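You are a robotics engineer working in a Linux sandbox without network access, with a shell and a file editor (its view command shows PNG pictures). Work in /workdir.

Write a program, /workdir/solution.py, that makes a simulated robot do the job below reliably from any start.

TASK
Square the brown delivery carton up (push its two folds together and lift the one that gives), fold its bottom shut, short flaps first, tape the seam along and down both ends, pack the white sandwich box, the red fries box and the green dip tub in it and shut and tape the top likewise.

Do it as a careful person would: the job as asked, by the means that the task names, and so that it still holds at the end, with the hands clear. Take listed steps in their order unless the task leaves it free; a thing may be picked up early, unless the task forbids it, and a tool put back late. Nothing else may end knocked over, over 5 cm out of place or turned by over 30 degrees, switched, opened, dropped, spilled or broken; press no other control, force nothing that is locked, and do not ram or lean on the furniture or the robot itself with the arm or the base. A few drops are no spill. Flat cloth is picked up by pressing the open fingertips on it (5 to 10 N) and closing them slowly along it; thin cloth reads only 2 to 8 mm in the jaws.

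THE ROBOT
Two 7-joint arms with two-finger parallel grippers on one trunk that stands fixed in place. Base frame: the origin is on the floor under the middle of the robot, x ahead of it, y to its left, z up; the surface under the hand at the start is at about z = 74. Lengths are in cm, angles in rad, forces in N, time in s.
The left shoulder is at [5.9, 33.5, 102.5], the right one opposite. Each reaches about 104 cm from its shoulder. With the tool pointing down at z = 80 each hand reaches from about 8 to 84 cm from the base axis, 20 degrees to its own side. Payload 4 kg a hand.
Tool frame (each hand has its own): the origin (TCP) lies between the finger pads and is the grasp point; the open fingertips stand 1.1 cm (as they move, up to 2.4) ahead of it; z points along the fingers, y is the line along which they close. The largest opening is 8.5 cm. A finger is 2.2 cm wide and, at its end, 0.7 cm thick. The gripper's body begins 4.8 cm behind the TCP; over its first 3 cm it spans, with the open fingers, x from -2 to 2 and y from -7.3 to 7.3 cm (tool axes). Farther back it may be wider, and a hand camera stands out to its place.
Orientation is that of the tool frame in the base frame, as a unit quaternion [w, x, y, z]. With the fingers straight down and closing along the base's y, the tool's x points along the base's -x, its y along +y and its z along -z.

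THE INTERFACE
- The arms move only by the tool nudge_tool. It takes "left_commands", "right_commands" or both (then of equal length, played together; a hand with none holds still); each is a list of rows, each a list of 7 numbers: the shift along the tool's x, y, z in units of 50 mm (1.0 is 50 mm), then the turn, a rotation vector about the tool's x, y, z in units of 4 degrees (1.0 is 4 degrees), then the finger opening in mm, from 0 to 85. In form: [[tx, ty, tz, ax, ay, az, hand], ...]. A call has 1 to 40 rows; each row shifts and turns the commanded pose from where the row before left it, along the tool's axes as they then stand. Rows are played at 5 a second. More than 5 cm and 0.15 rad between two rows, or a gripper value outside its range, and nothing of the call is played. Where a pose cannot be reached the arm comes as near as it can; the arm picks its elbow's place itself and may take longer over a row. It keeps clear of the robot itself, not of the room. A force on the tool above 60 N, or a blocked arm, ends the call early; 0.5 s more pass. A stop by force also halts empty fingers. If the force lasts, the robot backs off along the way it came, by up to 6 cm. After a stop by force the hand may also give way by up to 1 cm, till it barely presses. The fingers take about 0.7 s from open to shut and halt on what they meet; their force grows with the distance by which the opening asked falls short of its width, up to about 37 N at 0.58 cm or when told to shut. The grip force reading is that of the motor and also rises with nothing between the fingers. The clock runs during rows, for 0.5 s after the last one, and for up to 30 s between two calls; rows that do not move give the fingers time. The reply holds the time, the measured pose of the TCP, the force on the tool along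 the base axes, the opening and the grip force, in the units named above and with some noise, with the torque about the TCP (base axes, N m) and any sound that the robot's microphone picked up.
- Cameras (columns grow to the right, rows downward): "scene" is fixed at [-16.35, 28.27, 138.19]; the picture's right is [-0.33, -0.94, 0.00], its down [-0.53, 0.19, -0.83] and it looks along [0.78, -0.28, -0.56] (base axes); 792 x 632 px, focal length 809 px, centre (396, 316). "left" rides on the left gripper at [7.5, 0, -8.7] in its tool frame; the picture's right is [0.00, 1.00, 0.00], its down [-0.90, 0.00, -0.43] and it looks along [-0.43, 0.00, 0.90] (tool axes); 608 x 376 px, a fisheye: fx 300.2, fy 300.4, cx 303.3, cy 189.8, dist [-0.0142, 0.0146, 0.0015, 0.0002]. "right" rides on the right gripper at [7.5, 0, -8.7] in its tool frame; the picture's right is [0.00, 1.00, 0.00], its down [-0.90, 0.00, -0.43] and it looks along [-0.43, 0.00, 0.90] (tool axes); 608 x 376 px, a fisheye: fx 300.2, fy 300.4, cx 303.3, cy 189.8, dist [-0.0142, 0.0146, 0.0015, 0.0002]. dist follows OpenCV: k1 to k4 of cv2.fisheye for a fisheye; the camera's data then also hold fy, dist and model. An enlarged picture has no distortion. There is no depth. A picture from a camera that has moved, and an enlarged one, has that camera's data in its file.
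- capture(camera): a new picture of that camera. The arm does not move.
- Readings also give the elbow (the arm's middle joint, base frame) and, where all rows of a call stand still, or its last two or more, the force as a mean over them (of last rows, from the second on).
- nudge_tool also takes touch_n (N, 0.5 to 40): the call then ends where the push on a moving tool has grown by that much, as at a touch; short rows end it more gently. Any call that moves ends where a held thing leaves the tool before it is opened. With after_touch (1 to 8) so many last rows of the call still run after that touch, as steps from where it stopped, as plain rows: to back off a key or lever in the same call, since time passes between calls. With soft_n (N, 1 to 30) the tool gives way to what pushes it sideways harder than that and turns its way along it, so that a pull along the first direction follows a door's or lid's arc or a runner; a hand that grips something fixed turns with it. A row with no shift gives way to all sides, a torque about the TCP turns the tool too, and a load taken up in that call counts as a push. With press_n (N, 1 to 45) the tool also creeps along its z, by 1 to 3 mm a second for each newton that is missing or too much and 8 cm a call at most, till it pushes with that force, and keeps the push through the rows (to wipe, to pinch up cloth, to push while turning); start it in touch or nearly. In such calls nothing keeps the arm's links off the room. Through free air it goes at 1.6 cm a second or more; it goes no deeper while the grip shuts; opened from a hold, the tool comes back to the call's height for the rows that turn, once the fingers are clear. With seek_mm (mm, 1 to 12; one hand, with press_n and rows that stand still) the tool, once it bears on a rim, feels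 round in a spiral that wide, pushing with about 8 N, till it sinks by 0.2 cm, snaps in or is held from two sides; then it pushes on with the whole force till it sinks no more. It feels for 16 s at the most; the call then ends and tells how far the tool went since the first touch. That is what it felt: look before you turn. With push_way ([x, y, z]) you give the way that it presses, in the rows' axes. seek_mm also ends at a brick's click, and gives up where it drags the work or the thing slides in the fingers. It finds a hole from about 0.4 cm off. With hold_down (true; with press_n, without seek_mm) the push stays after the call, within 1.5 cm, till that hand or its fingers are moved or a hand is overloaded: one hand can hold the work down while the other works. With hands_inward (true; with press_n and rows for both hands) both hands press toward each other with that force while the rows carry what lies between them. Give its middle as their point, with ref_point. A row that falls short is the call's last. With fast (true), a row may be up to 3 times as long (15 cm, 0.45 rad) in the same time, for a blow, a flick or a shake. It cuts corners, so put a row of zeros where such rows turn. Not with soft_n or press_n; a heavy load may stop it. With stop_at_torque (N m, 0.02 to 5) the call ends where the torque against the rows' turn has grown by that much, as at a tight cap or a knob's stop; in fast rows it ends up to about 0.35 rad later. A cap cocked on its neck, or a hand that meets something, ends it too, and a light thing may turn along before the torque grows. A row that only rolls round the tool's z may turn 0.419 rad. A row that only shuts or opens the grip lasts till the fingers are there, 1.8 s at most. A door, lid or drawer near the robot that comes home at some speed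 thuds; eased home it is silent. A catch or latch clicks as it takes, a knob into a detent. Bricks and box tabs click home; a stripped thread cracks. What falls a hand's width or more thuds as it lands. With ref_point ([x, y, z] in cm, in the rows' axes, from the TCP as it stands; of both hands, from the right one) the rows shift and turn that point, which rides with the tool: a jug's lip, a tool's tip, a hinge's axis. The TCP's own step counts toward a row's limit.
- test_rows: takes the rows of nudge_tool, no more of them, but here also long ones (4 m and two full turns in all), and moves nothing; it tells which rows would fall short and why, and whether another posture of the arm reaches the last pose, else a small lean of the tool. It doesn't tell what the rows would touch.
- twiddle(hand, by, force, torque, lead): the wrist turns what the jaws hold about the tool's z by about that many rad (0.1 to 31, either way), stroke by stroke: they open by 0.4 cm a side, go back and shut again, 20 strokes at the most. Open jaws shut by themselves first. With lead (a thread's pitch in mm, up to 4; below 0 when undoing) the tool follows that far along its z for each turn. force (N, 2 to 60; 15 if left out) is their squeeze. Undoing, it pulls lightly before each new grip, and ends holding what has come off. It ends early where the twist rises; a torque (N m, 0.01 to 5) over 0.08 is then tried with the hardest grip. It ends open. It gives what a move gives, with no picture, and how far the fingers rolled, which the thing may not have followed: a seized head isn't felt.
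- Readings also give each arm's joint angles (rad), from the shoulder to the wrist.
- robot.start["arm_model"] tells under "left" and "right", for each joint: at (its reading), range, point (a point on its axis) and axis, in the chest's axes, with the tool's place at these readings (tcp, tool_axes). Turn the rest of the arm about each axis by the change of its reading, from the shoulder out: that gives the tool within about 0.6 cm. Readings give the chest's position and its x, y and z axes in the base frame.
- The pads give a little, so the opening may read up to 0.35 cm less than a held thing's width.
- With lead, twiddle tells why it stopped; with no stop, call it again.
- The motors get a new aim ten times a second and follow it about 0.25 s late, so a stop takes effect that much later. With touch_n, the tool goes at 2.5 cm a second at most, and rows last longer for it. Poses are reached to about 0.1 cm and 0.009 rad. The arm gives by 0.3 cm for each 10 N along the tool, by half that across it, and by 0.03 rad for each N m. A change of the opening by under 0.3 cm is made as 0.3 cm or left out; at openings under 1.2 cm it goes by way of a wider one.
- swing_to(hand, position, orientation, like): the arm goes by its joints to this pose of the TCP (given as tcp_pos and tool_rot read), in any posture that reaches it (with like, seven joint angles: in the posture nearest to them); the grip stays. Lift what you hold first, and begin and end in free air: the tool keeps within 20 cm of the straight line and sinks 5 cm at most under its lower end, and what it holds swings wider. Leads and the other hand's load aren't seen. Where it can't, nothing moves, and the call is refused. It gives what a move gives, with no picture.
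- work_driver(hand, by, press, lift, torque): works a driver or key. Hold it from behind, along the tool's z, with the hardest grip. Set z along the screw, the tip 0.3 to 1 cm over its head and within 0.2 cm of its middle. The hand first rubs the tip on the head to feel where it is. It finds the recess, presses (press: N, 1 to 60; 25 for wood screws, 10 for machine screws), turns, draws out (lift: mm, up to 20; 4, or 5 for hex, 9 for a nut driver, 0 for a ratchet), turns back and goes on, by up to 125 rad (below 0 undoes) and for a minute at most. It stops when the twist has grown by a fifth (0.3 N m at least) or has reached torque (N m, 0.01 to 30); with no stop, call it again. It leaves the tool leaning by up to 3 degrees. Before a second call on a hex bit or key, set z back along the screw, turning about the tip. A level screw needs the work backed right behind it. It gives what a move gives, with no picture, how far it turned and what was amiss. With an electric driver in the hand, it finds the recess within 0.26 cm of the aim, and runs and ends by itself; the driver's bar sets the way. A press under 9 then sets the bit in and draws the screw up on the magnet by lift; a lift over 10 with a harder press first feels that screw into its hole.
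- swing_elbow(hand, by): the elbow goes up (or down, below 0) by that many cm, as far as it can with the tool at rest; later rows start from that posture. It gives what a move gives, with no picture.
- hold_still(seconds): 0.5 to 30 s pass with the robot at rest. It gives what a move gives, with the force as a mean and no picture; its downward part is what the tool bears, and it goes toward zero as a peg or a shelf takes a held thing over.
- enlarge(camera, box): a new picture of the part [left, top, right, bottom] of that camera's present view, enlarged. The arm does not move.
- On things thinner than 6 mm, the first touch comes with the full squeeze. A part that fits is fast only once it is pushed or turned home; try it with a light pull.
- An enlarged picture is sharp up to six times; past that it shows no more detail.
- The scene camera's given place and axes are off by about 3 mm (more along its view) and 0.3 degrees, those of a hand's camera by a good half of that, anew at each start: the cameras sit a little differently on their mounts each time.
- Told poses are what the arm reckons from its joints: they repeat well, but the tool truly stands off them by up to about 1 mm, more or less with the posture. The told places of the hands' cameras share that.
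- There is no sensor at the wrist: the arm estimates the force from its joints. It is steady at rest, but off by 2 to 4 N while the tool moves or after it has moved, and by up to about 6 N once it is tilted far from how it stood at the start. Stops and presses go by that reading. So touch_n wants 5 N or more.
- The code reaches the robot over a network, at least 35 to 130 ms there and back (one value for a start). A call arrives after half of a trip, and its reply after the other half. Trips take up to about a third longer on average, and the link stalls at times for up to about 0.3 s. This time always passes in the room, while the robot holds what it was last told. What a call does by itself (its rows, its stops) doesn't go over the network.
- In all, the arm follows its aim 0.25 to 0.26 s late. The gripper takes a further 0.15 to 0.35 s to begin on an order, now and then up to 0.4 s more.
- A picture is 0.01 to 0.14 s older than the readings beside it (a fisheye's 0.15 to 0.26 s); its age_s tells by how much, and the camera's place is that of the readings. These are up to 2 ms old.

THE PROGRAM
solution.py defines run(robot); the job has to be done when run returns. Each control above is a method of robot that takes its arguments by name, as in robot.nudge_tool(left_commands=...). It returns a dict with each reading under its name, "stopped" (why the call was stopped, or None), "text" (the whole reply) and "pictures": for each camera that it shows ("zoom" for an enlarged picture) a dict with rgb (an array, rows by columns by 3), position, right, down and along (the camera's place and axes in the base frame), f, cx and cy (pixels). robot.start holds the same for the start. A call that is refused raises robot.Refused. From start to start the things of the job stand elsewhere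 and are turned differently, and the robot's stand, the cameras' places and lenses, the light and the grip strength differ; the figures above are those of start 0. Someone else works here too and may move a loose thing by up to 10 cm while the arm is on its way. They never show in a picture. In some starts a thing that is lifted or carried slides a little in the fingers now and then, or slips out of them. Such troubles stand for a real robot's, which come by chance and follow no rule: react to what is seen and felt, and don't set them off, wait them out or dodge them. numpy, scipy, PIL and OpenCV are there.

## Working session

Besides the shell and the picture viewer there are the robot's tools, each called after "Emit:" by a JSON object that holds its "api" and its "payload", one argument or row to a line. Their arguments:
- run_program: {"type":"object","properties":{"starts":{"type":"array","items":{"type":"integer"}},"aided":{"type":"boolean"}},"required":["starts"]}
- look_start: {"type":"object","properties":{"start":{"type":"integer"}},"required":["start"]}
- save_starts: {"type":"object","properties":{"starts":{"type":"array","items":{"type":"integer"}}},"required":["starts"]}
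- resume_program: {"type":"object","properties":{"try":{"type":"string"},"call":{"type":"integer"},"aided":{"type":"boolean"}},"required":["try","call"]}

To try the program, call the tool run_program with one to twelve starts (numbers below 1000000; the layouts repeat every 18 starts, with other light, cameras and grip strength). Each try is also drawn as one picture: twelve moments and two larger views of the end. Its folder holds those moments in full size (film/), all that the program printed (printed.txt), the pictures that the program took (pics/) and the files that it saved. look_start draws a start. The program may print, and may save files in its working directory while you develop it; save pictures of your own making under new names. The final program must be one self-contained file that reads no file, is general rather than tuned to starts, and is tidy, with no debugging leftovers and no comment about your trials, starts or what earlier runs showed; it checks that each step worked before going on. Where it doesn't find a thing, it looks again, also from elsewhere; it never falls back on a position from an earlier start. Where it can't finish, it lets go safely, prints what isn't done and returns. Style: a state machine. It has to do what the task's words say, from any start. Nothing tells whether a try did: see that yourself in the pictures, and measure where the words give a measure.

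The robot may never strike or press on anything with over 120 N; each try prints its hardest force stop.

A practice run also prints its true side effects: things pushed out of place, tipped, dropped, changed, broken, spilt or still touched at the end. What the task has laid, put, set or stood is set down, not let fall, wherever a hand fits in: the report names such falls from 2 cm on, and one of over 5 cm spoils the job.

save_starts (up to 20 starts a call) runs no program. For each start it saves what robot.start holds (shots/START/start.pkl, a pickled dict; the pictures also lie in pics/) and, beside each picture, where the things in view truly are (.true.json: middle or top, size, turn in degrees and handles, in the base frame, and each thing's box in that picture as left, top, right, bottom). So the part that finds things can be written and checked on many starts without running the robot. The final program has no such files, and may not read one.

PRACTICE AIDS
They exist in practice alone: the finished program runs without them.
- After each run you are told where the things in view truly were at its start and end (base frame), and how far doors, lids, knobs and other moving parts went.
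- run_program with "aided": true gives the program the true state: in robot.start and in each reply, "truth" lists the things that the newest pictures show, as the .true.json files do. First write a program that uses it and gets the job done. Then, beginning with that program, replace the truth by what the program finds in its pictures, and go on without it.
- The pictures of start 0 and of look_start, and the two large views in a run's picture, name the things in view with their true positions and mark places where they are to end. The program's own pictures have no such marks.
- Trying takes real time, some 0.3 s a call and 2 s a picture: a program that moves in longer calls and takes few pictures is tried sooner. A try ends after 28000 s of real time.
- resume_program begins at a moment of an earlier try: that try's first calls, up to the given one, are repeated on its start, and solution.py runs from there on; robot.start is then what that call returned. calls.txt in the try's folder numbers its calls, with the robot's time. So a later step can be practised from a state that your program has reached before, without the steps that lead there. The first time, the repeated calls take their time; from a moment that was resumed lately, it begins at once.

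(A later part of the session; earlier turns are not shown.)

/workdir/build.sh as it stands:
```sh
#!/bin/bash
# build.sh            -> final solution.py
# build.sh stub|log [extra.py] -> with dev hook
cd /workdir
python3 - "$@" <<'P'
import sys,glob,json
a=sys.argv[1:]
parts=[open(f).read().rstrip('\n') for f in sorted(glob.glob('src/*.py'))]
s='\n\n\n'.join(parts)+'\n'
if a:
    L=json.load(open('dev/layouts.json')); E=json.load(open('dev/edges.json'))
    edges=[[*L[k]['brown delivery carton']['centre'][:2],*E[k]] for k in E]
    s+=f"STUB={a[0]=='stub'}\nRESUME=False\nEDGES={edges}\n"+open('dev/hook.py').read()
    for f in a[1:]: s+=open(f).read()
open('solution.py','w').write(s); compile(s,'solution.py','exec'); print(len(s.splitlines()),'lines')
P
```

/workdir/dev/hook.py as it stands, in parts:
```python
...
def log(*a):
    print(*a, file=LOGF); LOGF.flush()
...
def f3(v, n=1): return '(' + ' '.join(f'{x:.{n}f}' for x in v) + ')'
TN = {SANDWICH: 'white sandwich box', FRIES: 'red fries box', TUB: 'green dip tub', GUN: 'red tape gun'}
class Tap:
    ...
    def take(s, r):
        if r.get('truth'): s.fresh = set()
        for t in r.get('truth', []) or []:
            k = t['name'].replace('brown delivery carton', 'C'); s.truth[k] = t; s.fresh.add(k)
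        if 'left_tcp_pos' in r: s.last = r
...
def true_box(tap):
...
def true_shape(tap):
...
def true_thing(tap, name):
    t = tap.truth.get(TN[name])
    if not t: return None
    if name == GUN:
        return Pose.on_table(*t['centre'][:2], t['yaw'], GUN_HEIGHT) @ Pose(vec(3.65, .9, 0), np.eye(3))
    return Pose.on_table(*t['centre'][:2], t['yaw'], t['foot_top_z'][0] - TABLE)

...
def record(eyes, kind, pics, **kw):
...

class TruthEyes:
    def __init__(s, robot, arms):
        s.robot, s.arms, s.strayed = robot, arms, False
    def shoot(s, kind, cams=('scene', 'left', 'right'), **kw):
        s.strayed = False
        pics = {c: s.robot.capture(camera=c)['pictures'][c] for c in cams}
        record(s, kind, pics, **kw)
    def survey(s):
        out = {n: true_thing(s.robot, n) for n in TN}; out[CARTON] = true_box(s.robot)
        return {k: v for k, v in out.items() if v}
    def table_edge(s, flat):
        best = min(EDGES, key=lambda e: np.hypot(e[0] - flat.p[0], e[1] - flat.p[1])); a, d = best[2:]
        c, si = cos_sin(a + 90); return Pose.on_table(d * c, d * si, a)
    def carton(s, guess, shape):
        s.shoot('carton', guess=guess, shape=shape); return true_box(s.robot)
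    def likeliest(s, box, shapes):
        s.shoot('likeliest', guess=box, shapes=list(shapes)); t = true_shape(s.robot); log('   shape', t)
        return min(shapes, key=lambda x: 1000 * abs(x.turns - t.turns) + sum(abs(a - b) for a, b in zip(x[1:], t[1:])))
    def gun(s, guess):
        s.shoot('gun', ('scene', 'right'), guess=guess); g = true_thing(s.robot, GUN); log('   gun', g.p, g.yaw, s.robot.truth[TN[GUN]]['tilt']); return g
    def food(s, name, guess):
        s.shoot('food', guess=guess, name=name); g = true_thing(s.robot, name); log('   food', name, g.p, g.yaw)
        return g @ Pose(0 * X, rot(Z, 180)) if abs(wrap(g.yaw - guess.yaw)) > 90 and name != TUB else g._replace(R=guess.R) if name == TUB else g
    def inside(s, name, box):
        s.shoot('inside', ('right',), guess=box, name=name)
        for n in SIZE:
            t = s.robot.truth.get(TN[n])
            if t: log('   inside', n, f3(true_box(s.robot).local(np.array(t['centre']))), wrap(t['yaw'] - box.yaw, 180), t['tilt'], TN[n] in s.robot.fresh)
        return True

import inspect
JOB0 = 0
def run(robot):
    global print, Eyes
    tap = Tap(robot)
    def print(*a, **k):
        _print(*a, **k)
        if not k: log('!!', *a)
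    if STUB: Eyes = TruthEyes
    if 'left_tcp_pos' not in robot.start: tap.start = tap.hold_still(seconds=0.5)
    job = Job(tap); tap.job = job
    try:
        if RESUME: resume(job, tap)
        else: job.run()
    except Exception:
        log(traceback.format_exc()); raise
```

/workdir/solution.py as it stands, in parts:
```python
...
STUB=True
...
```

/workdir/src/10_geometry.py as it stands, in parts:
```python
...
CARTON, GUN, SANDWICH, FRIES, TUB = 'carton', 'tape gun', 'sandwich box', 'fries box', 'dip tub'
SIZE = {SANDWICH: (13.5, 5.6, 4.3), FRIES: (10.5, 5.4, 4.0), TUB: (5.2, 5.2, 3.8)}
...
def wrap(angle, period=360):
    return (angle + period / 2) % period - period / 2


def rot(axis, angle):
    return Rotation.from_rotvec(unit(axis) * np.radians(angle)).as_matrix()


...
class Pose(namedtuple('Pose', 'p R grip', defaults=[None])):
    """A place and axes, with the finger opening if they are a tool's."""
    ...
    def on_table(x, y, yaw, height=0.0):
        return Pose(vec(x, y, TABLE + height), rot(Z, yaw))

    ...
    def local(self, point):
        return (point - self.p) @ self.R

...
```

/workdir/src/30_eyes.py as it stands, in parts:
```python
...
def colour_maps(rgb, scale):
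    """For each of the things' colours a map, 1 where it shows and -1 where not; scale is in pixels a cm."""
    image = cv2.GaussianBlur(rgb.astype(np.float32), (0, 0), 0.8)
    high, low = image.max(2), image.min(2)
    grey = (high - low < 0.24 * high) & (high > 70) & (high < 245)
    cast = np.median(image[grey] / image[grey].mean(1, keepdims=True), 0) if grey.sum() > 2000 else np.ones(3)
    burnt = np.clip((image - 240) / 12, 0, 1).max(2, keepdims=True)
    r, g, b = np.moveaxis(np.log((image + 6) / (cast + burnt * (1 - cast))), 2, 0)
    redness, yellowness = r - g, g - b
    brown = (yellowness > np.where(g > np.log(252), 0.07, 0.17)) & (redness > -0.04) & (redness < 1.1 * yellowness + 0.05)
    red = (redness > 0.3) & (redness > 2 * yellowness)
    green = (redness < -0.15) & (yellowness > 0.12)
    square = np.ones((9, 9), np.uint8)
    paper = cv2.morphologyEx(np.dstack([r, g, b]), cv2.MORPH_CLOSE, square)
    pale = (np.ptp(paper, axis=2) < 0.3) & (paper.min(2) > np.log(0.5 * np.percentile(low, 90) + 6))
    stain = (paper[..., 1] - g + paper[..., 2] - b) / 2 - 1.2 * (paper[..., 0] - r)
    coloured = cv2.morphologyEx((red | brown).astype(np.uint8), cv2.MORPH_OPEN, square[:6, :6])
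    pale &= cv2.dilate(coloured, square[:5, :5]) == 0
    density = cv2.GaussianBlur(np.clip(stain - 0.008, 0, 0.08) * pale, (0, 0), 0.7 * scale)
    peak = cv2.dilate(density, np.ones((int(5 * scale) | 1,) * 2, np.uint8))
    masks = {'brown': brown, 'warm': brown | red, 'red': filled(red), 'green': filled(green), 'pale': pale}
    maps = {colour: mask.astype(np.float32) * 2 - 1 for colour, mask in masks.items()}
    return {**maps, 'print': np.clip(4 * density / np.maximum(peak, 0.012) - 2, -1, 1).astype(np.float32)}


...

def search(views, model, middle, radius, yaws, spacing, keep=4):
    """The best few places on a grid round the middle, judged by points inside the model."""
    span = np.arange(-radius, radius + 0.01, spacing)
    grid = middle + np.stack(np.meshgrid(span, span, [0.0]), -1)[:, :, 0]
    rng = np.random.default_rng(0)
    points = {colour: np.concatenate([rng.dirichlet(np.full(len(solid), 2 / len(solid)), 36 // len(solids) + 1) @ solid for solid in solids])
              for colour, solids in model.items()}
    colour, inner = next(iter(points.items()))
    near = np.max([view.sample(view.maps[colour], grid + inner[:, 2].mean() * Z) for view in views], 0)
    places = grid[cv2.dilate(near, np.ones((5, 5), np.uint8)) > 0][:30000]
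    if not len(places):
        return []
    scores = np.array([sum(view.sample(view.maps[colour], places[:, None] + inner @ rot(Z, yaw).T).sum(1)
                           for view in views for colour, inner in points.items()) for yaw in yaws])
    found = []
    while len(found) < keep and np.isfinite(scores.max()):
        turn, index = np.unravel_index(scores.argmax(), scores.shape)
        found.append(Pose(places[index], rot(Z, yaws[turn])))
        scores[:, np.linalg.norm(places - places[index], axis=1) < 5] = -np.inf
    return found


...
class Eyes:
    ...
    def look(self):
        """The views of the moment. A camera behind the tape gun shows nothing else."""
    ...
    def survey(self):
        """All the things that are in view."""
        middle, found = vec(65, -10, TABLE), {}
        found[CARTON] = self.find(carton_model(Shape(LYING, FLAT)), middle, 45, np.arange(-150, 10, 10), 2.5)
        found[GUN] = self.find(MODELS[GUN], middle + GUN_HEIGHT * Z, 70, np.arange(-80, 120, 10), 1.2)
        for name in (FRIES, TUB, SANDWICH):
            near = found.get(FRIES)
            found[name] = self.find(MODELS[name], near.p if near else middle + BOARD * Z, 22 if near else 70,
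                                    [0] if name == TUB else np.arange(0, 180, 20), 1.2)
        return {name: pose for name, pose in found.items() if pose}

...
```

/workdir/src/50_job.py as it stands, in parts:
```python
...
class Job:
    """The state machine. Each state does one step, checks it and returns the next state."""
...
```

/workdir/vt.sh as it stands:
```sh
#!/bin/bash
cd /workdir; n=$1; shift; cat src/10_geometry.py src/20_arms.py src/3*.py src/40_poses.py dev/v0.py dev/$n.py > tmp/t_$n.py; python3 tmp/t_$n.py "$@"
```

View /workdir/tmp/m.png

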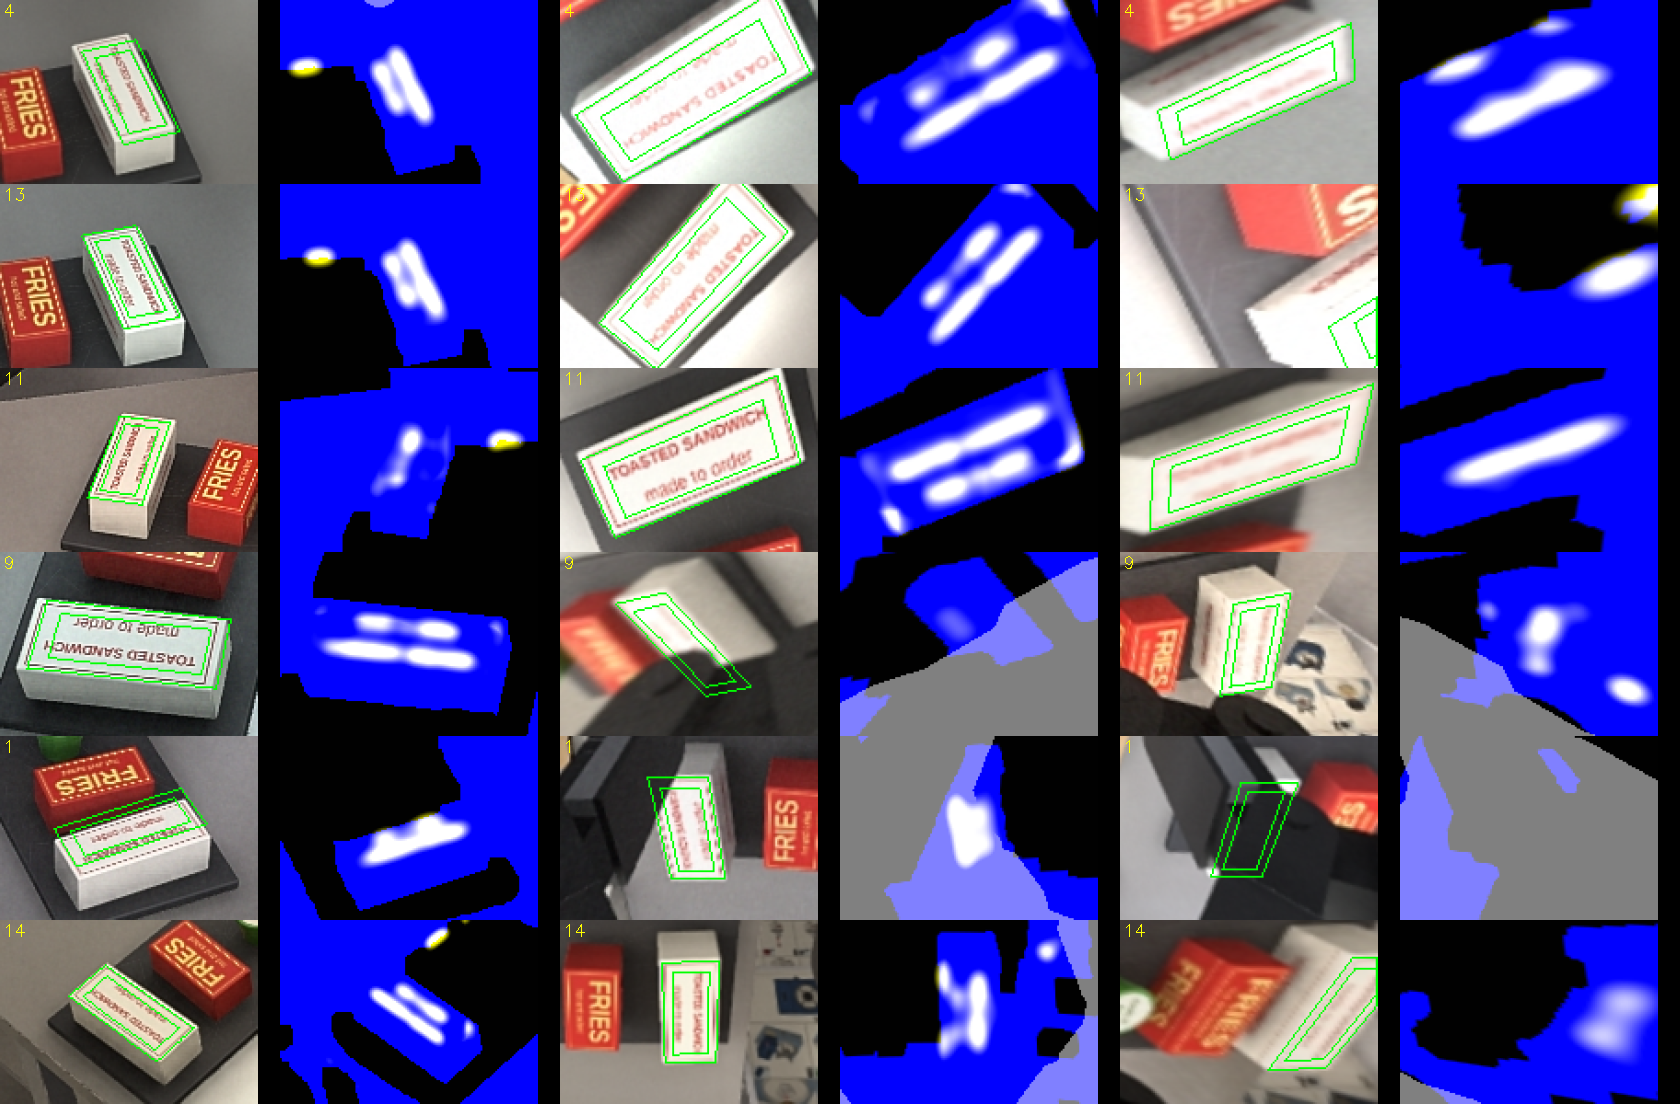

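```bash
cd /workdir && python3 - <<'E'
p='src/30_eyes.py'; s=open(p).read()
s=s.replace("(0, 0), 0.7 * scale)","(0, 0), 1.3 * scale)").replace("np.clip(4 * density / np.maximum(peak, 0.012) - 2, -1, 1)","np.clip(4 * density / np.maximum(peak, 0.007) - 1.7, -1, 1)")
s=s.replace("np.arange(-80, 120, 10), 1.2)\n","np.arange(-80, 120, 10), 1.2)\n").replace("spacing, keep=4","spacing, keep=6")
open(p,'w').write(s)
p='dev/hook.py'; s=open(p).read()
a=s.index("class TruthEyes"); b=s.index("import inspect")
s=s[:a]+'''RealEyes = Eyes
_best_fit = best_fit; AG = []
def best_fit(*a):
    r = _best_fit(*a); AG.append(r[1]); return r
class CamTap:
    def __init__(s, tap): s.tap = tap; s.pics = {}
    def capture(s, camera):
        r = s.tap.capture(camera=camera); s.pics[camera] = r['pictures'][camera]; return r
    def __getattr__(s, n): return getattr(s.tap, n)
class TruthEyes(RealEyes):
    """real vision, checked against the truth; with STUB the truth is used"""
    def __init__(s, robot, arms):
        RealEyes.__init__(s, CamTap(robot), arms)
    def both(s, kind, real, truth, period=360, **kw):
        AG.clear(); t0 = time.process_time()
        try: seen = real()
        except Exception:
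            if not STUB: raise
            log(traceback.format_exc()); seen = None
        record(s, kind, {c: s.robot.pics[c] for c in s.views}, **kw)
        t = truth() if s.robot.truth else None
        o = f'   see {kind} {kw.get("name", "")}'
        if isinstance(seen, Pose): o += f' {f3(seen.p[:2])} {seen.yaw:.0f}' + (f' err{f3(t.local(seen.p)[:2])} {wrap(seen.yaw - t.yaw, period):.1f}' if t else '')
        else: o += f' {tuple(seen) if isinstance(seen, Shape) else seen}' + (' WRONG ' + str(t) if t and seen != t else '')
        log(o, f3(AG[-1], 2) if AG else '', f'{time.process_time() - t0:.1f}s')
        return t if STUB and t else seen
    def survey(s):
        out = RealEyes.survey(s); record(s, 'survey', s.robot.pics)
        log('   survey', {k: (f3(v.p[:2]), round(v.yaw)) for k, v in out.items()})
        if STUB:
            out.update({n: true_thing(s.robot, n) for n in SIZE}); out[CARTON] = true_box(s.robot)
            out.setdefault(GUN, Pose.on_table(95, -25, 45, 3))
        return out
    def carton(s, guess, shape):
        return s.both('carton', lambda: RealEyes.carton(s, guess, shape), lambda: true_box(s.robot), guess=guess, shape=shape)
    def likeliest(s, box, shapes):
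        def truth():
            t = true_shape(s.robot)
            return min(shapes, key=lambda x: 1000 * abs(x.turns - t.turns) + sum(abs(a - b) for a, b in zip(x[1:], t[1:])))
        return s.both('likeliest', lambda: RealEyes.likeliest(s, box, shapes), truth, guess=box, shapes=list(shapes))
    def gun(s, guess):
        return s.both('gun', lambda: RealEyes.gun(s, guess), lambda: true_thing(s.robot, GUN) if TN[GUN] in s.robot.fresh else None, guess=guess)
    def food(s, name, guess):
        def truth():
            g = true_thing(s.robot, name)
            return g._replace(R=guess.R) if name == TUB else g @ Pose(0 * X, rot(Z, 180)) if abs(wrap(g.yaw - guess.yaw)) > 90 else g
        return s.both('food', lambda: RealEyes.food(s, name, guess), truth, 180, guess=guess, name=name)
    def inside(s, name, box):
        s.look(); r = s.both('inside', lambda: RealEyes.inside(s, name, box), lambda: True, guess=box, name=name)
        for n in SIZE:
            t = s.robot.truth.get(TN[n])
            if t: log('   inside', n, f3(true_box(s.robot).local(np.array(t['centre']))), f"{wrap(t['yaw'] - box.yaw, 180):.0f}", t['tilt'], TN[n] in s.robot.fresh)
        return r

'''+s[b:]
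s=s.replace("if STUB: Eyes = TruthEyes","Eyes = TruthEyes")
s=s.replace("if r.get('truth'): s.fresh = set()","if 'left_tcp_pos' in r: s.fresh = set()")
s=s.replace("import inspect\nJOB0 = 0","JOB0 = Job.__init__.__code__.co_firstlineno - 8")
open(p,'w').write(s)
E
./vt.sh v1 | cut -d'|' -f1,3,5,6; ./build.sh stub
```

```text
 0 |gun [ 92.3 -27.7] 29 (0.76 0.92 3128) |d -0.1 -0.3 0 (1.00 0.86 2322) |s 0.1 0.4 3 (0.89 0.75 4541) edge 0 -0.3 4s
 1 |gun [ 70.1 -66.1] 18 (0.80 0.98 4581) |d 0.0 -0.1 -0 (0.88 0.99 1692) |s -11.2 -32.7 43 (0.74 0.84 480) edge -0 0.1 4s
 2 |gun [100.  -31.6] 48 (0.71 1.00 1685) |d 0.0 -0.2 0 (0.97 0.97 5451) |s 0.3 0.1 1 (0.95 0.71 3733) edge -1 0.5 4s
 3 |t NONE (0.65 0.54 6970) |d -0.1 0.2 -0 (0.94 1.00 3452) |s 0.7 0.5 4 (0.93 0.84 4780) edge 0 -0.3 4s
 4 |gun [ 94.2 -36.6] 45 (0.87 1.00 4714) |d 0.5 -0.3 -0 (0.93 0.98 2949) |s -0.2 -0.3 -3 (0.91 0.76 4752) edge 0 -0.1 4s
 5 |gun [ 95.7 -37.9] 101 (0.97 1.00 1306) |d -0.1 0.2 0 (0.94 1.00 1854) |s -0.0 0.7 3 (0.95 0.88 4342) edge 0 -0.1 4s
 6 |gun [ 92.2 -31. ] 46 (0.94 1.00 5987) |d -0.2 0.1 -0 (0.97 0.97 4743) |s -0.0 0.4 -0 (0.95 0.82 3619) edge 0 0.1 4s
 7 |gun [ 70.7 -64.2] -17 (0.77 0.99 3917) |d 0.2 0.1 0 (0.87 0.99 2744) |s 1.0 -0.4 -8 (0.91 0.67 838) edge -0 0.1 4s
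 8 |gun [ 91.2 -35. ] 53 (0.85 1.00 4261) |d -0.0 -0.5 -0 (0.93 1.00 1980) |s 0.7 0.4 6 (0.86 0.83 4067) edge -0 0.2 4s
 9 |gun [ 67.5 -66. ] 12 (0.82 1.00 3466) |d NONE (0.45 1.00 734) |s NONE (0.65 0.81 1400) edge 0 -0.2 4s
10 |gun [ 94.9 -37.1] 45 (0.90 0.99 2356) |d 0.1 0.1 -0 (0.98 1.00 3264) |s -0.0 0.4 0 (0.90 0.99 2218) edge -0 0.4 4s
11 |gun [ 94.6 -34.2] 22 (0.92 1.00 5732) |d -0.1 0.1 0 (0.88 1.00 2557) |s -0.0 0.5 -1 (0.94 0.81 5309) edge 0 -0.1 4s
12 |gun [ 66.1 -58.3] -2 (0.95 0.99 5504) |d -0.2 -0.3 -0 (0.97 1.00 1838) |s -0.3 0.3 0 (0.98 0.87 3323) edge -0 0.2 3s
13 |gun [ 95.1 -36.6] 39 (0.86 1.00 4409) |d 0.1 0.2 -0 (1.00 1.00 6359) |s 0.4 0.1 -2 (0.78 0.99 2389) edge 0 0.2 4s
14 |gun [ 71.1 -62.7] -1 (0.94 1.00 4847) |d 0.1 -0.1 -0 (0.93 1.00 2223) |s 0.0 0.1 4 (0.84 0.82 1819) edge -0 0.0 4s
15 |gun [ 76.8 -58.3] -1 (0.91 0.97 4920) |d 0.2 0.2 -0 (0.96 0.99 2622) |s NONE (0.96 0.65 1162) edge 0 -0.0 4s
16 |gun [ 95.4 -36.9] 41 (0.85 1.00 3453) |d 0.0 -0.3 0 (0.90 0.91 2438) |s 0.3 0.5 -0 (0.96 0.72 6481) edge -0 0.2 4s
17 |gun [ 98.6 -35.6] 55 (0.93 0.98 3230) |d -0.1 -0.1 0 (0.98 1.00 4284) |s NONE (0.95 0.57 2947) edge -1 0.6 4s
1481 lines
```

Emit:
{"api": "run_program", "payload": {
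  "starts": [12,4,0],
  "aided": true
}}

```text
start 12: the program ran to its end; ended at 751 s after 279 calls; force stops 0; side effects: order board was pushed out of place; picture: runs/023_start12/film.png
truly, at the start (base frame, cm): brown delivery carton middle [58.5, -17.5, 74.2], turned -90.0 degrees; white sandwich box middle [61.9, 16.9, 77.3], turned 70.0 degrees; brown delivery carton inside top [54.0, -17.5, 82.8], turned -90.0 degrees; red fries box middle [70.8, 13.4, 77.2], turned 65.0 degrees; green dip tub middle [79.1, 10.1, 77.1], turned 68.0 degrees; brown delivery carton back bottom flap middle [49.1, -34.5, 75.2], turned to 0.0 degrees (shut 90.0, open 0.0); brown delivery carton right bottom flap middle [49.5, -38.0, 74.5], turned to -0.0 degrees (shut 90.0, open 0.0); brown delivery carton back wall middle [58.5, -34.5, 75.2], turned to 178.0 degrees (shut 90.0, open 0.0); brown delivery carton front bottom flap middle [49.1, -17.5, 74.2], turned to 0.0 degrees (shut 90.0, open 0.0); brown delivery carton right wall middle [58.5, -38.0, 74.5], turned to 2.0 degrees (shut 90.0, open 0.0); brown delivery carton left bottom flap middle [49.5, -14.0, 74.9], turned to 0.0 degrees (shut 90.0, open 0.0); black order board middle [70.3, 13.6, 74.6], turned 68.0 degrees; brown delivery carton left wall middle [58.5, -14.0, 74.9], turned to 2.0 degrees (shut 90.0, open 0.0); brown delivery carton back top flap middle [67.9, -34.5, 75.2], turned to 0.0 degrees (shut 90.0, open 0.0); brown delivery carton right top flap middle [67.5, -38.0, 74.5], turned to -0.0 degrees (shut 90.0, open 0.0); brown delivery carton front top flap middle [67.9, -17.5, 74.2], turned to 0.0 degrees (shut 90.0, open 0.0)
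truly, at the end (base frame, cm): white sandwich box middle [73.7, 34.3, 77.3], turned 41.0 degrees; red fries box middle [78.4, 25.7, 77.2], turned 36.0 degrees; green dip tub middle [84.0, 18.8, 77.1], turned 39.0 degrees; black order board middle [78.2, 26.2, 74.6], turned 39.0 degrees
truly, parts that move: brown delivery carton back bottom flap turns from 90 (shut) to 0 (open) degrees: 0 at the start, -0.4 to 90.3 on the way, 89.9 at the end; brown delivery carton right bottom flap turns from 90 (shut) to 0 (open) degrees: -0 at the start, -0 to 127.7 on the way, 89.7 at the end; brown delivery carton back wall turns from 90 (shut) to 0 (open) degrees: 178 at the start, 45 to 178 on the way, 91.1 at the end; brown delivery carton front bottom flap turns from 90 (shut) to 0 (open) degrees: 0 at the start, -0.5 to 90.3 on the way, 89.3 at the end; brown delivery carton right wall turns from 90 (shut) to 0 (open) degrees: 2 at the start, 2 to 135 on the way, 88.9 at the end; brown delivery carton left bottom flap turns from 90 (shut) to 0 (open) degrees: 0 at the start, 0 to 129.1 on the way, 89.7 at the end; brown delivery carton left wall turns from 90 (shut) to 0 (open) degrees: 2 at the start, 2 to 135 on the way, 88.9 at the end; brown delivery carton back top flap turns from 90 (shut) to 0 (open) degrees: 0 at the start, -57.8 to 2.3 on the way, -39.6 at the end
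turn: the carton has not turned
turn: it found no way there; nothing moved
turn: the carton has not turned
turn: it found no way there; nothing moved
Not done: packing it, taping its top

start 4: the program ran to its end; ended at 187 s after 83 calls; force stops 0; side effects: none; picture: runs/023_start4/film.png
truly, at the start (base frame, cm): brown delivery carton middle [60.8, -13.4, 74.2], turned -45.0 degrees; white sandwich box middle [53.7, 12.1, 77.3], turned -58.0 degrees; brown delivery carton inside top [57.7, -16.6, 82.8], turned -45.0 degrees; red fries box middle [45.5, 7.3, 77.2], turned -63.0 degrees; green dip tub middle [37.7, 2.8, 77.1], turned -60.0 degrees; black order board middle [45.9, 7.6, 74.6], turned -60.0 degrees; brown delivery carton left top flap middle [64.7, -4.6, 74.9], turned to 0.0 degrees (shut 90.0, open 0.0); brown delivery carton left wall middle [58.3, -11.0, 74.9], turned to 2.0 degrees (shut 90.0, open 0.0); brown delivery carton left bottom flap middle [52.0, -17.3, 74.9], turned to 0.0 degrees (shut 90.0, open 0.0); brown delivery carton front bottom flap middle [54.2, -20.1, 74.2], turned to 0.0 degrees (shut 90.0, open 0.0); brown delivery carton front top flap middle [67.4, -6.8, 74.2], turned to 0.0 degrees (shut 90.0, open 0.0); brown delivery carton back bottom flap middle [66.2, -32.1, 75.2], turned to 0.0 degrees (shut 90.0, open 0.0); brown delivery carton right bottom flap middle [68.9, -34.3, 74.5], turned to -0.0 degrees (shut 90.0, open 0.0); brown delivery carton back wall middle [72.8, -25.5, 75.2], turned to 178.0 degrees (shut 90.0, open 0.0); brown delivery carton right wall middle [75.3, -28.0, 74.5], turned to 2.0 degrees (shut 90.0, open 0.0); carton leaflet middle [93.0, 6.7, 87.3], turned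 -45.0 degrees
truly, at the end (base frame, cm): brown delivery carton middle [63.3, -31.7, 74.2], turned -51.0 degrees; white sandwich box middle [53.7, 12.1, 77.3], turned -58.0 degrees; brown delivery carton inside top [59.8, -34.5, 82.8], turned -51.0 degrees; red fries box middle [45.5, 7.3, 77.2], turned -63.0 degrees; green dip tub middle [37.7, 2.8, 77.1], turned -60.0 degrees; brown delivery carton back wall middle [72.6, -43.3, 82.7], turned to 151.3 degrees (shut 90.0, open 0.0); brown delivery carton back bottom flap middle [65.3, -49.2, 82.7], turned to 0.3 degrees (shut 90.0, open 0.0); brown delivery carton back top flap middle [79.9, -37.4, 82.7], turned to 1.1 degrees (shut 90.0, open 0.0); brown delivery carton right wall middle [75.5, -46.9, 78.3], turned to 28.7 degrees (shut 90.0, open 0.0); brown delivery carton right bottom flap middle [68.5, -52.5, 78.2], turned to -0.8 degrees (shut 90.0, open 0.0); brown delivery carton right top flap middle [82.5, -41.3, 78.3], turned to 0.1 degrees (shut 90.0, open 0.0); brown delivery carton left wall middle [60.4, -28.0, 78.6], turned to 28.7 degrees (shut 90.0, open 0.0); brown delivery carton left bottom flap middle [53.4, -33.7, 78.6], turned to 0.7 degrees (shut 90.0, open 0.0); brown delivery carton left top flap middle [67.4, -22.4, 78.6], turned to -0.0 degrees (shut 90.0, open 0.0); brown delivery carton front bottom flap middle [56.0, -37.5, 74.2], turned to 0.4 degrees (shut 90.0, open 0.0); brown delivery carton front top flap middle [70.6, -25.8, 74.2], turned to 1.0 degrees (shut 90.0, open 0.0)
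truly, parts that move: brown delivery carton left top flap turns from 90 (shut) to 0 (open) degrees: 0 at the start, 0 to 0 on the way, -0 at the end; brown delivery carton left wall turns from 90 (shut) to 0 (open) degrees: 2 at the start, 2 to 124.5 on the way, 28.7 at the end; brown delivery carton left bottom flap turns from 90 (shut) to 0 (open) degrees: 0 at the start, 0 to 1.1 on the way, 0.7 at the end; brown delivery carton front bottom flap turns from 90 (shut) to 0 (open) degrees: 0 at the start, 0 to 0.9 on the way, 0.4 at the end; brown delivery carton front top flap turns from 90 (shut) to 0 (open) degrees: 0 at the start, 0 to 4.6 on the way, 1 at the end; brown delivery carton back bottom flap turns from 90 (shut) to 0 (open) degrees: 0 at the start, 0 to 0.3 on the way, 0.3 at the end; brown delivery carton right bottom flap turns from 90 (shut) to 0 (open) degrees: -0 at the start, -0.8 to -0 on the way, -0.8 at the end; brown delivery carton back wall turns from 90 (shut) to 0 (open) degrees: 178 at the start, 55.5 to 178 on the way, 151.3 at the end
turn: the right arm does not get there
turn: the hands do not feel the carton
turn: the hands do not feel the carton
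turn: the hands do not feel the carton
Not done: taping its bottom, packing it, taping its top

start 0: the program ran to its end; ended at 875 s after 373 calls; force stops 0; side effects: none; picture: runs/023_start0/film.png
truly, at the start (base frame, cm): brown delivery carton middle [59.9, -4.4, 74.2], turned -61.0 degrees; white sandwich box middle [51.8, 20.3, 77.3], turned -159.0 degrees; brown delivery carton inside top [56.0, -6.5, 82.8], turned -61.0 degrees; red fries box middle [48.7, 29.2, 77.2], turned -164.0 degrees; green dip tub middle [45.8, 37.7, 77.1], turned -161.0 degrees; brown delivery carton front bottom flap middle [51.7, -8.9, 74.2], turned to 0.0 degrees (shut 90.0, open 0.0); brown delivery carton back bottom flap middle [60.0, -23.8, 75.2], turned to 0.0 degrees (shut 90.0, open 0.0); brown delivery carton left bottom flap middle [50.3, -5.7, 74.9], turned to 0.0 degrees (shut 90.0, open 0.0); black order board middle [48.9, 28.8, 74.6], turned -161.0 degrees; brown delivery carton back wall middle [68.2, -19.2, 75.2], turned to 178.0 degrees (shut 90.0, open 0.0); brown delivery carton left wall middle [58.2, -1.3, 74.9], turned to 2.0 degrees (shut 90.0, open 0.0); brown delivery carton front top flap middle [68.1, 0.2, 74.2], turned to 0.0 degrees (shut 90.0, open 0.0); brown delivery carton left top flap middle [66.0, 3.1, 74.9], turned to 0.0 degrees (shut 90.0, open 0.0); brown delivery carton back top flap middle [76.4, -14.6, 75.2], turned to 0.0 degrees (shut 90.0, open 0.0)
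truly, at the end (base frame, cm): brown delivery carton middle [74.3, -11.5, 79.2], turned -61.0 degrees; black order board middle [48.9, 28.8, 74.6], turned -161.0 degrees; brown delivery carton back top flap middle [62.8, -17.8, 84.3], turned to 90.1 degrees (shut 90.0, open 0.0)
truly, parts that move: brown delivery carton front bottom flap turns from 90 (shut) to 0 (open) degrees: 0 at the start, -0.4 to 90.3 on the way, 90 at the end; brown delivery carton back bottom flap turns from 90 (shut) to 0 (open) degrees: 0 at the start, -0.5 to 90.3 on the way, 90 at the end; brown delivery carton left bottom flap turns from 90 (shut) to 0 (open) degrees: 0 at the start, 0 to 130 on the way, 89.8 at the end; brown delivery carton back wall turns from 90 (shut) to 0 (open) degrees: 178 at the start, 45 to 178 on the way, 90.1 at the end; brown delivery carton left wall turns from 90 (shut) to 0 (open) degrees: 2 at the start, 2 to 135 on the way, 89.9 at the end; brown delivery carton front top flap turns from 90 (shut) to 0 (open) degrees: 0 at the start, -0.3 to 90.3 on the way, 90.3 at the end; brown delivery carton left top flap turns from 90 (shut) to 0 (open) degrees: 0 at the start, 0 to 117.9 on the way, 90 at the end; brown delivery carton back top flap turns from 90 (shut) to 0 (open) degrees: 0 at the start, 0 to 90.3 on the way, 90.1 at the end
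The carton is packed and taped.
```

```bash
cd /workdir && cat > lg.sh <<'E'
#!/bin/bash
# lg.sh run_startN [from to] : compact log
sed -e 's/ q([^)]*)//g' -e 's/ e([-]*0\.[01] [-]*0\.[01] [-]*0\.[01])//g' -e 's/ w8.5[0-9]\/0//g' -e 's/close_in:[0-9]*<//' -e "s/hand out of reach, approached as far as the arm can/OOR/" -e 's/(1 is at the shoulder)//' runs/$1/log.txt | sed -n "${2:-1},${3:-\$}p" | cut -c1-${W:-250}
E
./lg.sh 023_start4 1 42; ls runs/023_start4 | head -8
```

```text
   survey {'carton': ('(60.9 -13.5)', -45), 'tape gun': ('(94.2 -36.6)', 45), 'fries box': ('(45.4 7.1)', 117), 'dip tub': ('(37.7 2.4)', -77), 'sandwich box': ('(53.4 12.1)', 118)}
   see likeliest  (0, 2, 0, 0, 0)  1.4s
[4] 10s find_carton:99 |l p(-17.1 4.3 16.9) e(-2.7 4.1 4.1) F(-0 1 1) |r p(21.0 -7.4 18.8) e(-10.3 -6.7 5.5) F(-2 -1 1) ['left OOR: row 12 (row 12: joint 7 at its end ; short by 0.6 cm and 0.087 rad)'] => lw=2 d(0.0 0.0) 0 t0
[5] 23s find_carton:99 swing_to |l p(-14.5 0.1 12.8) e(2.6 -4.1 -4.1) F(1 1 2)
[6] 25s find_carton:99 swing_to |r p(31.3 -0.7 13.2) F(-1 -1 0)
   see carton  (60.8 -13.5) -46 err(0.1 -0.1) -0.5 (0.97 0.99 168632.80) 0.7s
[10] 28s square:145 |l p(-14.5 0.1 2.7) F(2 1 3) |r p(31.3 -0.9 3.3) F(0 -2 1)
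[11] 30s square:147 |l p(-13.2 0.2 2.8) e(-0.2 0.1 -0.0) F(-3 -1 3) |r p(29.5 -1.0 3.4) e(0.2 -0.3 0.1) F(2 1 2) => lw=2 d(-0.2 -0.1) 0 t0
[12] 32s square:151 |l p(-13.5 0.2 2.7) e(-0.4 0.1 -0.1) F(-6 -1 5) |r p(28.8 -1.2 8.7) e(0.9 -0.5 0.3) F(9 -1 2) => lw=2 d(-0.5 -0.1) -1 t8
[13] 34s square:151 |l p(-13.2 0.3 2.7) e(-0.8 0.2 -0.1) F(-12 -1 5) |r p(28.6 -1.3 11.5) e(1.0 -0.5 0.3) F(9 -1 2) => lw=2 d(-0.4 -0.1) -1 t11
[14] 35s square:151 |l p(-11.3 0.2 2.7) e(-0.4 0.1 -0.1) F(-6 -1 2) |r p(28.1 -0.8 13.6) e(0.2 -0.2 0.1) F(3 -3 1) => lw=40 d(2.0 0.0) 0 t0
[15] 36s square:151 |l p(-9.8 0.2 2.6) e(-0.3 0.1 -0.2) F(-3 -0 1) |r p(27.8 -0.7 15.7) e(0.2 -0.2 0.1) F(3 -1 2) => lw=49 d(3.6 -0.1) 0 t0
[16] 40s square:151 |l p(-4.1 0.3 2.8) F(-5 0 1) |r p(23.4 -0.2 19.7) e(0.1 -0.2 0.2) F(4 -1 4) => lw=92 d(10.5 -0.1) 0 t0
[17] 40s square:164 |r p(13.7 -0.2 19.7) e(-1.5 -0.3 3.2) F(5 -0 3) ['right OOR: row 1 (row 1: joint 4 at its end ; short by 0.6 cm and 0.017 rad)'] => lw=92 d(0.9 -0.1) 0 t0
[18] 41s square:166 |l p(-14.0 0.4 4.1) e(3.5 -0.5 0.5) F(1 1 0) |r p(13.5 -0.2 18.8) e(9.7 -0.1 6.0) F(2 -1 1) ['right OOR: row 2 (row 2: joint 4 at its end ; short by 0.7 cm and 0.017 rad)'] => lw=93 d(0.4 -0.1) 0 t0
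[19] 52s square:167 hold_still
[20] 57s square:168 |r p(12.8 0.0 16.3) e(-3.8 -0.1 0.2) F(1 -0 1) ['right OOR: row 22 (row 22: joint 4 at its end ; short by 0.4 cm and 0.017 rad)'] => lw=124 d(8.3 0.3) 2 t0
[21] 58s square:169 |l p(-14.8 0.2 4.5) e(7.2 -0.5 -12.6) F(3 -0 2) |r p(13.0 -0.1 16.3) e(-7.5 -0.2 -3.8) F(0 -0 1) ['right OOR: row 1 (row 1: joint 4 at its end ; short by 1.3 cm and 0.017 rad)']
[22] 66s watch:105<square:171 |l p(-9.9 -3.9 6.3) e(8.6 0.1 -13.9) F(1 -1 1) |r p(12.4 -7.5 20.2) F(0 0 2) => lw=91 d(18.3 -16.0) -9 t0
[23] 78s watch:105<square:171 swing_to |l p(-18.5 -4.0 20.2) F(2 -0 2) => lw=90 d(18.3 -16.0) -9 t0
   see likeliest  (0, 90, 0, 0, 0)  1.8s
[27] 83s find_carton:99 |l p(-19.4 -0.7 15.4) F(3 -1 2) w6.05/0 |r p(16.5 -3.5 18.8) e(1.2 -0.7 2.7) F(5 -9 35) => lw=77 ftf=5 rtf=2 Ktf=2 d(17.7 -14.4) -9 t4
[28] 86s find_carton:99 swing_to |r p(16.3 -3.5 18.8) e(1.0 -0.7 2.7) F(6 -10 34) => lw=78 ftf=5 rtf=2 Ktf=2 d(17.6 -14.3) -9 t4
!! turn: the right arm does not get there
[29] 88s back_off:70<recover:31 |l p(-19.3 -0.7 15.4) F(2 -1 2) w7.03/0 => lw=77 ftf=5 rtf=2 Ktf=2 d(17.6 -14.3) -9 t4
[30] 89s back_off:71<recover:31 |l p(-20.8 -2.5 17.4) F(3 1 2) w7.03/0 => lw=77 ftf=4 Ktf=2 d(17.6 -14.2) -9 t4
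[31] 91s back_off:70<recover:31 |r p(16.2 -3.0 18.9) e(-0.0 0.5 0.1) F(6 -5 33) w0.92/0 => lw=76 ftf=4 Ktf=5 d(17.4 -14.1) -9 t4
[32] 92s back_off:71<recover:31 |r p(16.7 -4.5 19.0) e(-0.6 0.7 -2.3) F(1 1 8) w0.87/0 => lw=74 Ktf=5 d(17.2 -14.1) -9 t0
[33] 93s rise:62<back_off:72 |l p(-20.7 -2.5 28.3) F(2 -1 1) w7.03/0 => lw=73 Ktf=5 d(17.2 -14.1) -9 t0
[34] 95s rise:62<back_off:73 |r p(13.7 -6.4 25.5) e(-0.3 0.1 -2.8) F(1 -0 -0) w1.01/0 => lw=73 d(16.6 -14.6) -7 t0
[35] 98s find_carton:99 |l p(-19.3 -0.8 15.4) F(1 -0 2) w6.05/0 |r p(14.1 -2.0 13.2) e(-1.2 0.8 -2.9) F(-1 -1 0) => lw=35 d(5.5 -11.2) -7 t0
[36] 100s find_carton:99 swing_to |r p(15.3 -2.8 16.1) F(-1 0 1) => lw=37 d(5.5 -11.2) -7 t0
   see carton  None WRONG Pose(p=array([ 63.6, -32.1,  74. ]), R=array([[ 0.62,  0.79,  0.  ],
       [-0.79,  0.62,  0.  ],
       [ 0.  ,  0.  ,  1.  ]]), grip=None) (0.89 0.63 154326.20) 3.9s
[40] 108s find_carton:99 |l p(-17.3 -3.9 15.4) e(-2.6 4.3 0.0) F(2 -1 4) w6.05/0 |r p(17.4 -7.7 16.1) e(-3.2 5.5 0.0) F(-0 -1 2) ['left OOR: row 18 (row 18: joint 6, 7 at its end ; short by 0.2 cm and 0.122 rad)']
[41] 115s find_carton:99 |l p(-13.7 -9.6 15.4) F(2 0 2) w6.05/0 |r p(19.5 -9.3 16.2) e(-3.1 5.7 0.1) F(-1 -1 1)
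[42] 117s find_carton:99 swing_to |r p(22.5 -15.0 16.2) F(-1 -1 2)
   see carton  None WRONG Pose(p=array([ 63.6, -32.1,  74. ]), R=array([[ 0.62,  0.79,  0.  ],
       [-0.79,  0.62,  0.  ],
       [ 0.  ,  0.  ,  1.  ]]), grip=None) (0.90 0.62 187185.60) 2.6s
[46] 121s carry:205<turn:181 |l p(-16.4 -0.9 9.3) F(1 -0 2) w6.05/0 |r p(16.5 -1.0 10.0) F(1 -2 2) => lw=25 d(-0.4 0.0) 1 t0
calls.txt
film
film.png
log.txt
look_0003_likeliest.pkl
look_0003_survey.pkl
look_0009_carton.pkl
look_0026_likeliest.pkl
```

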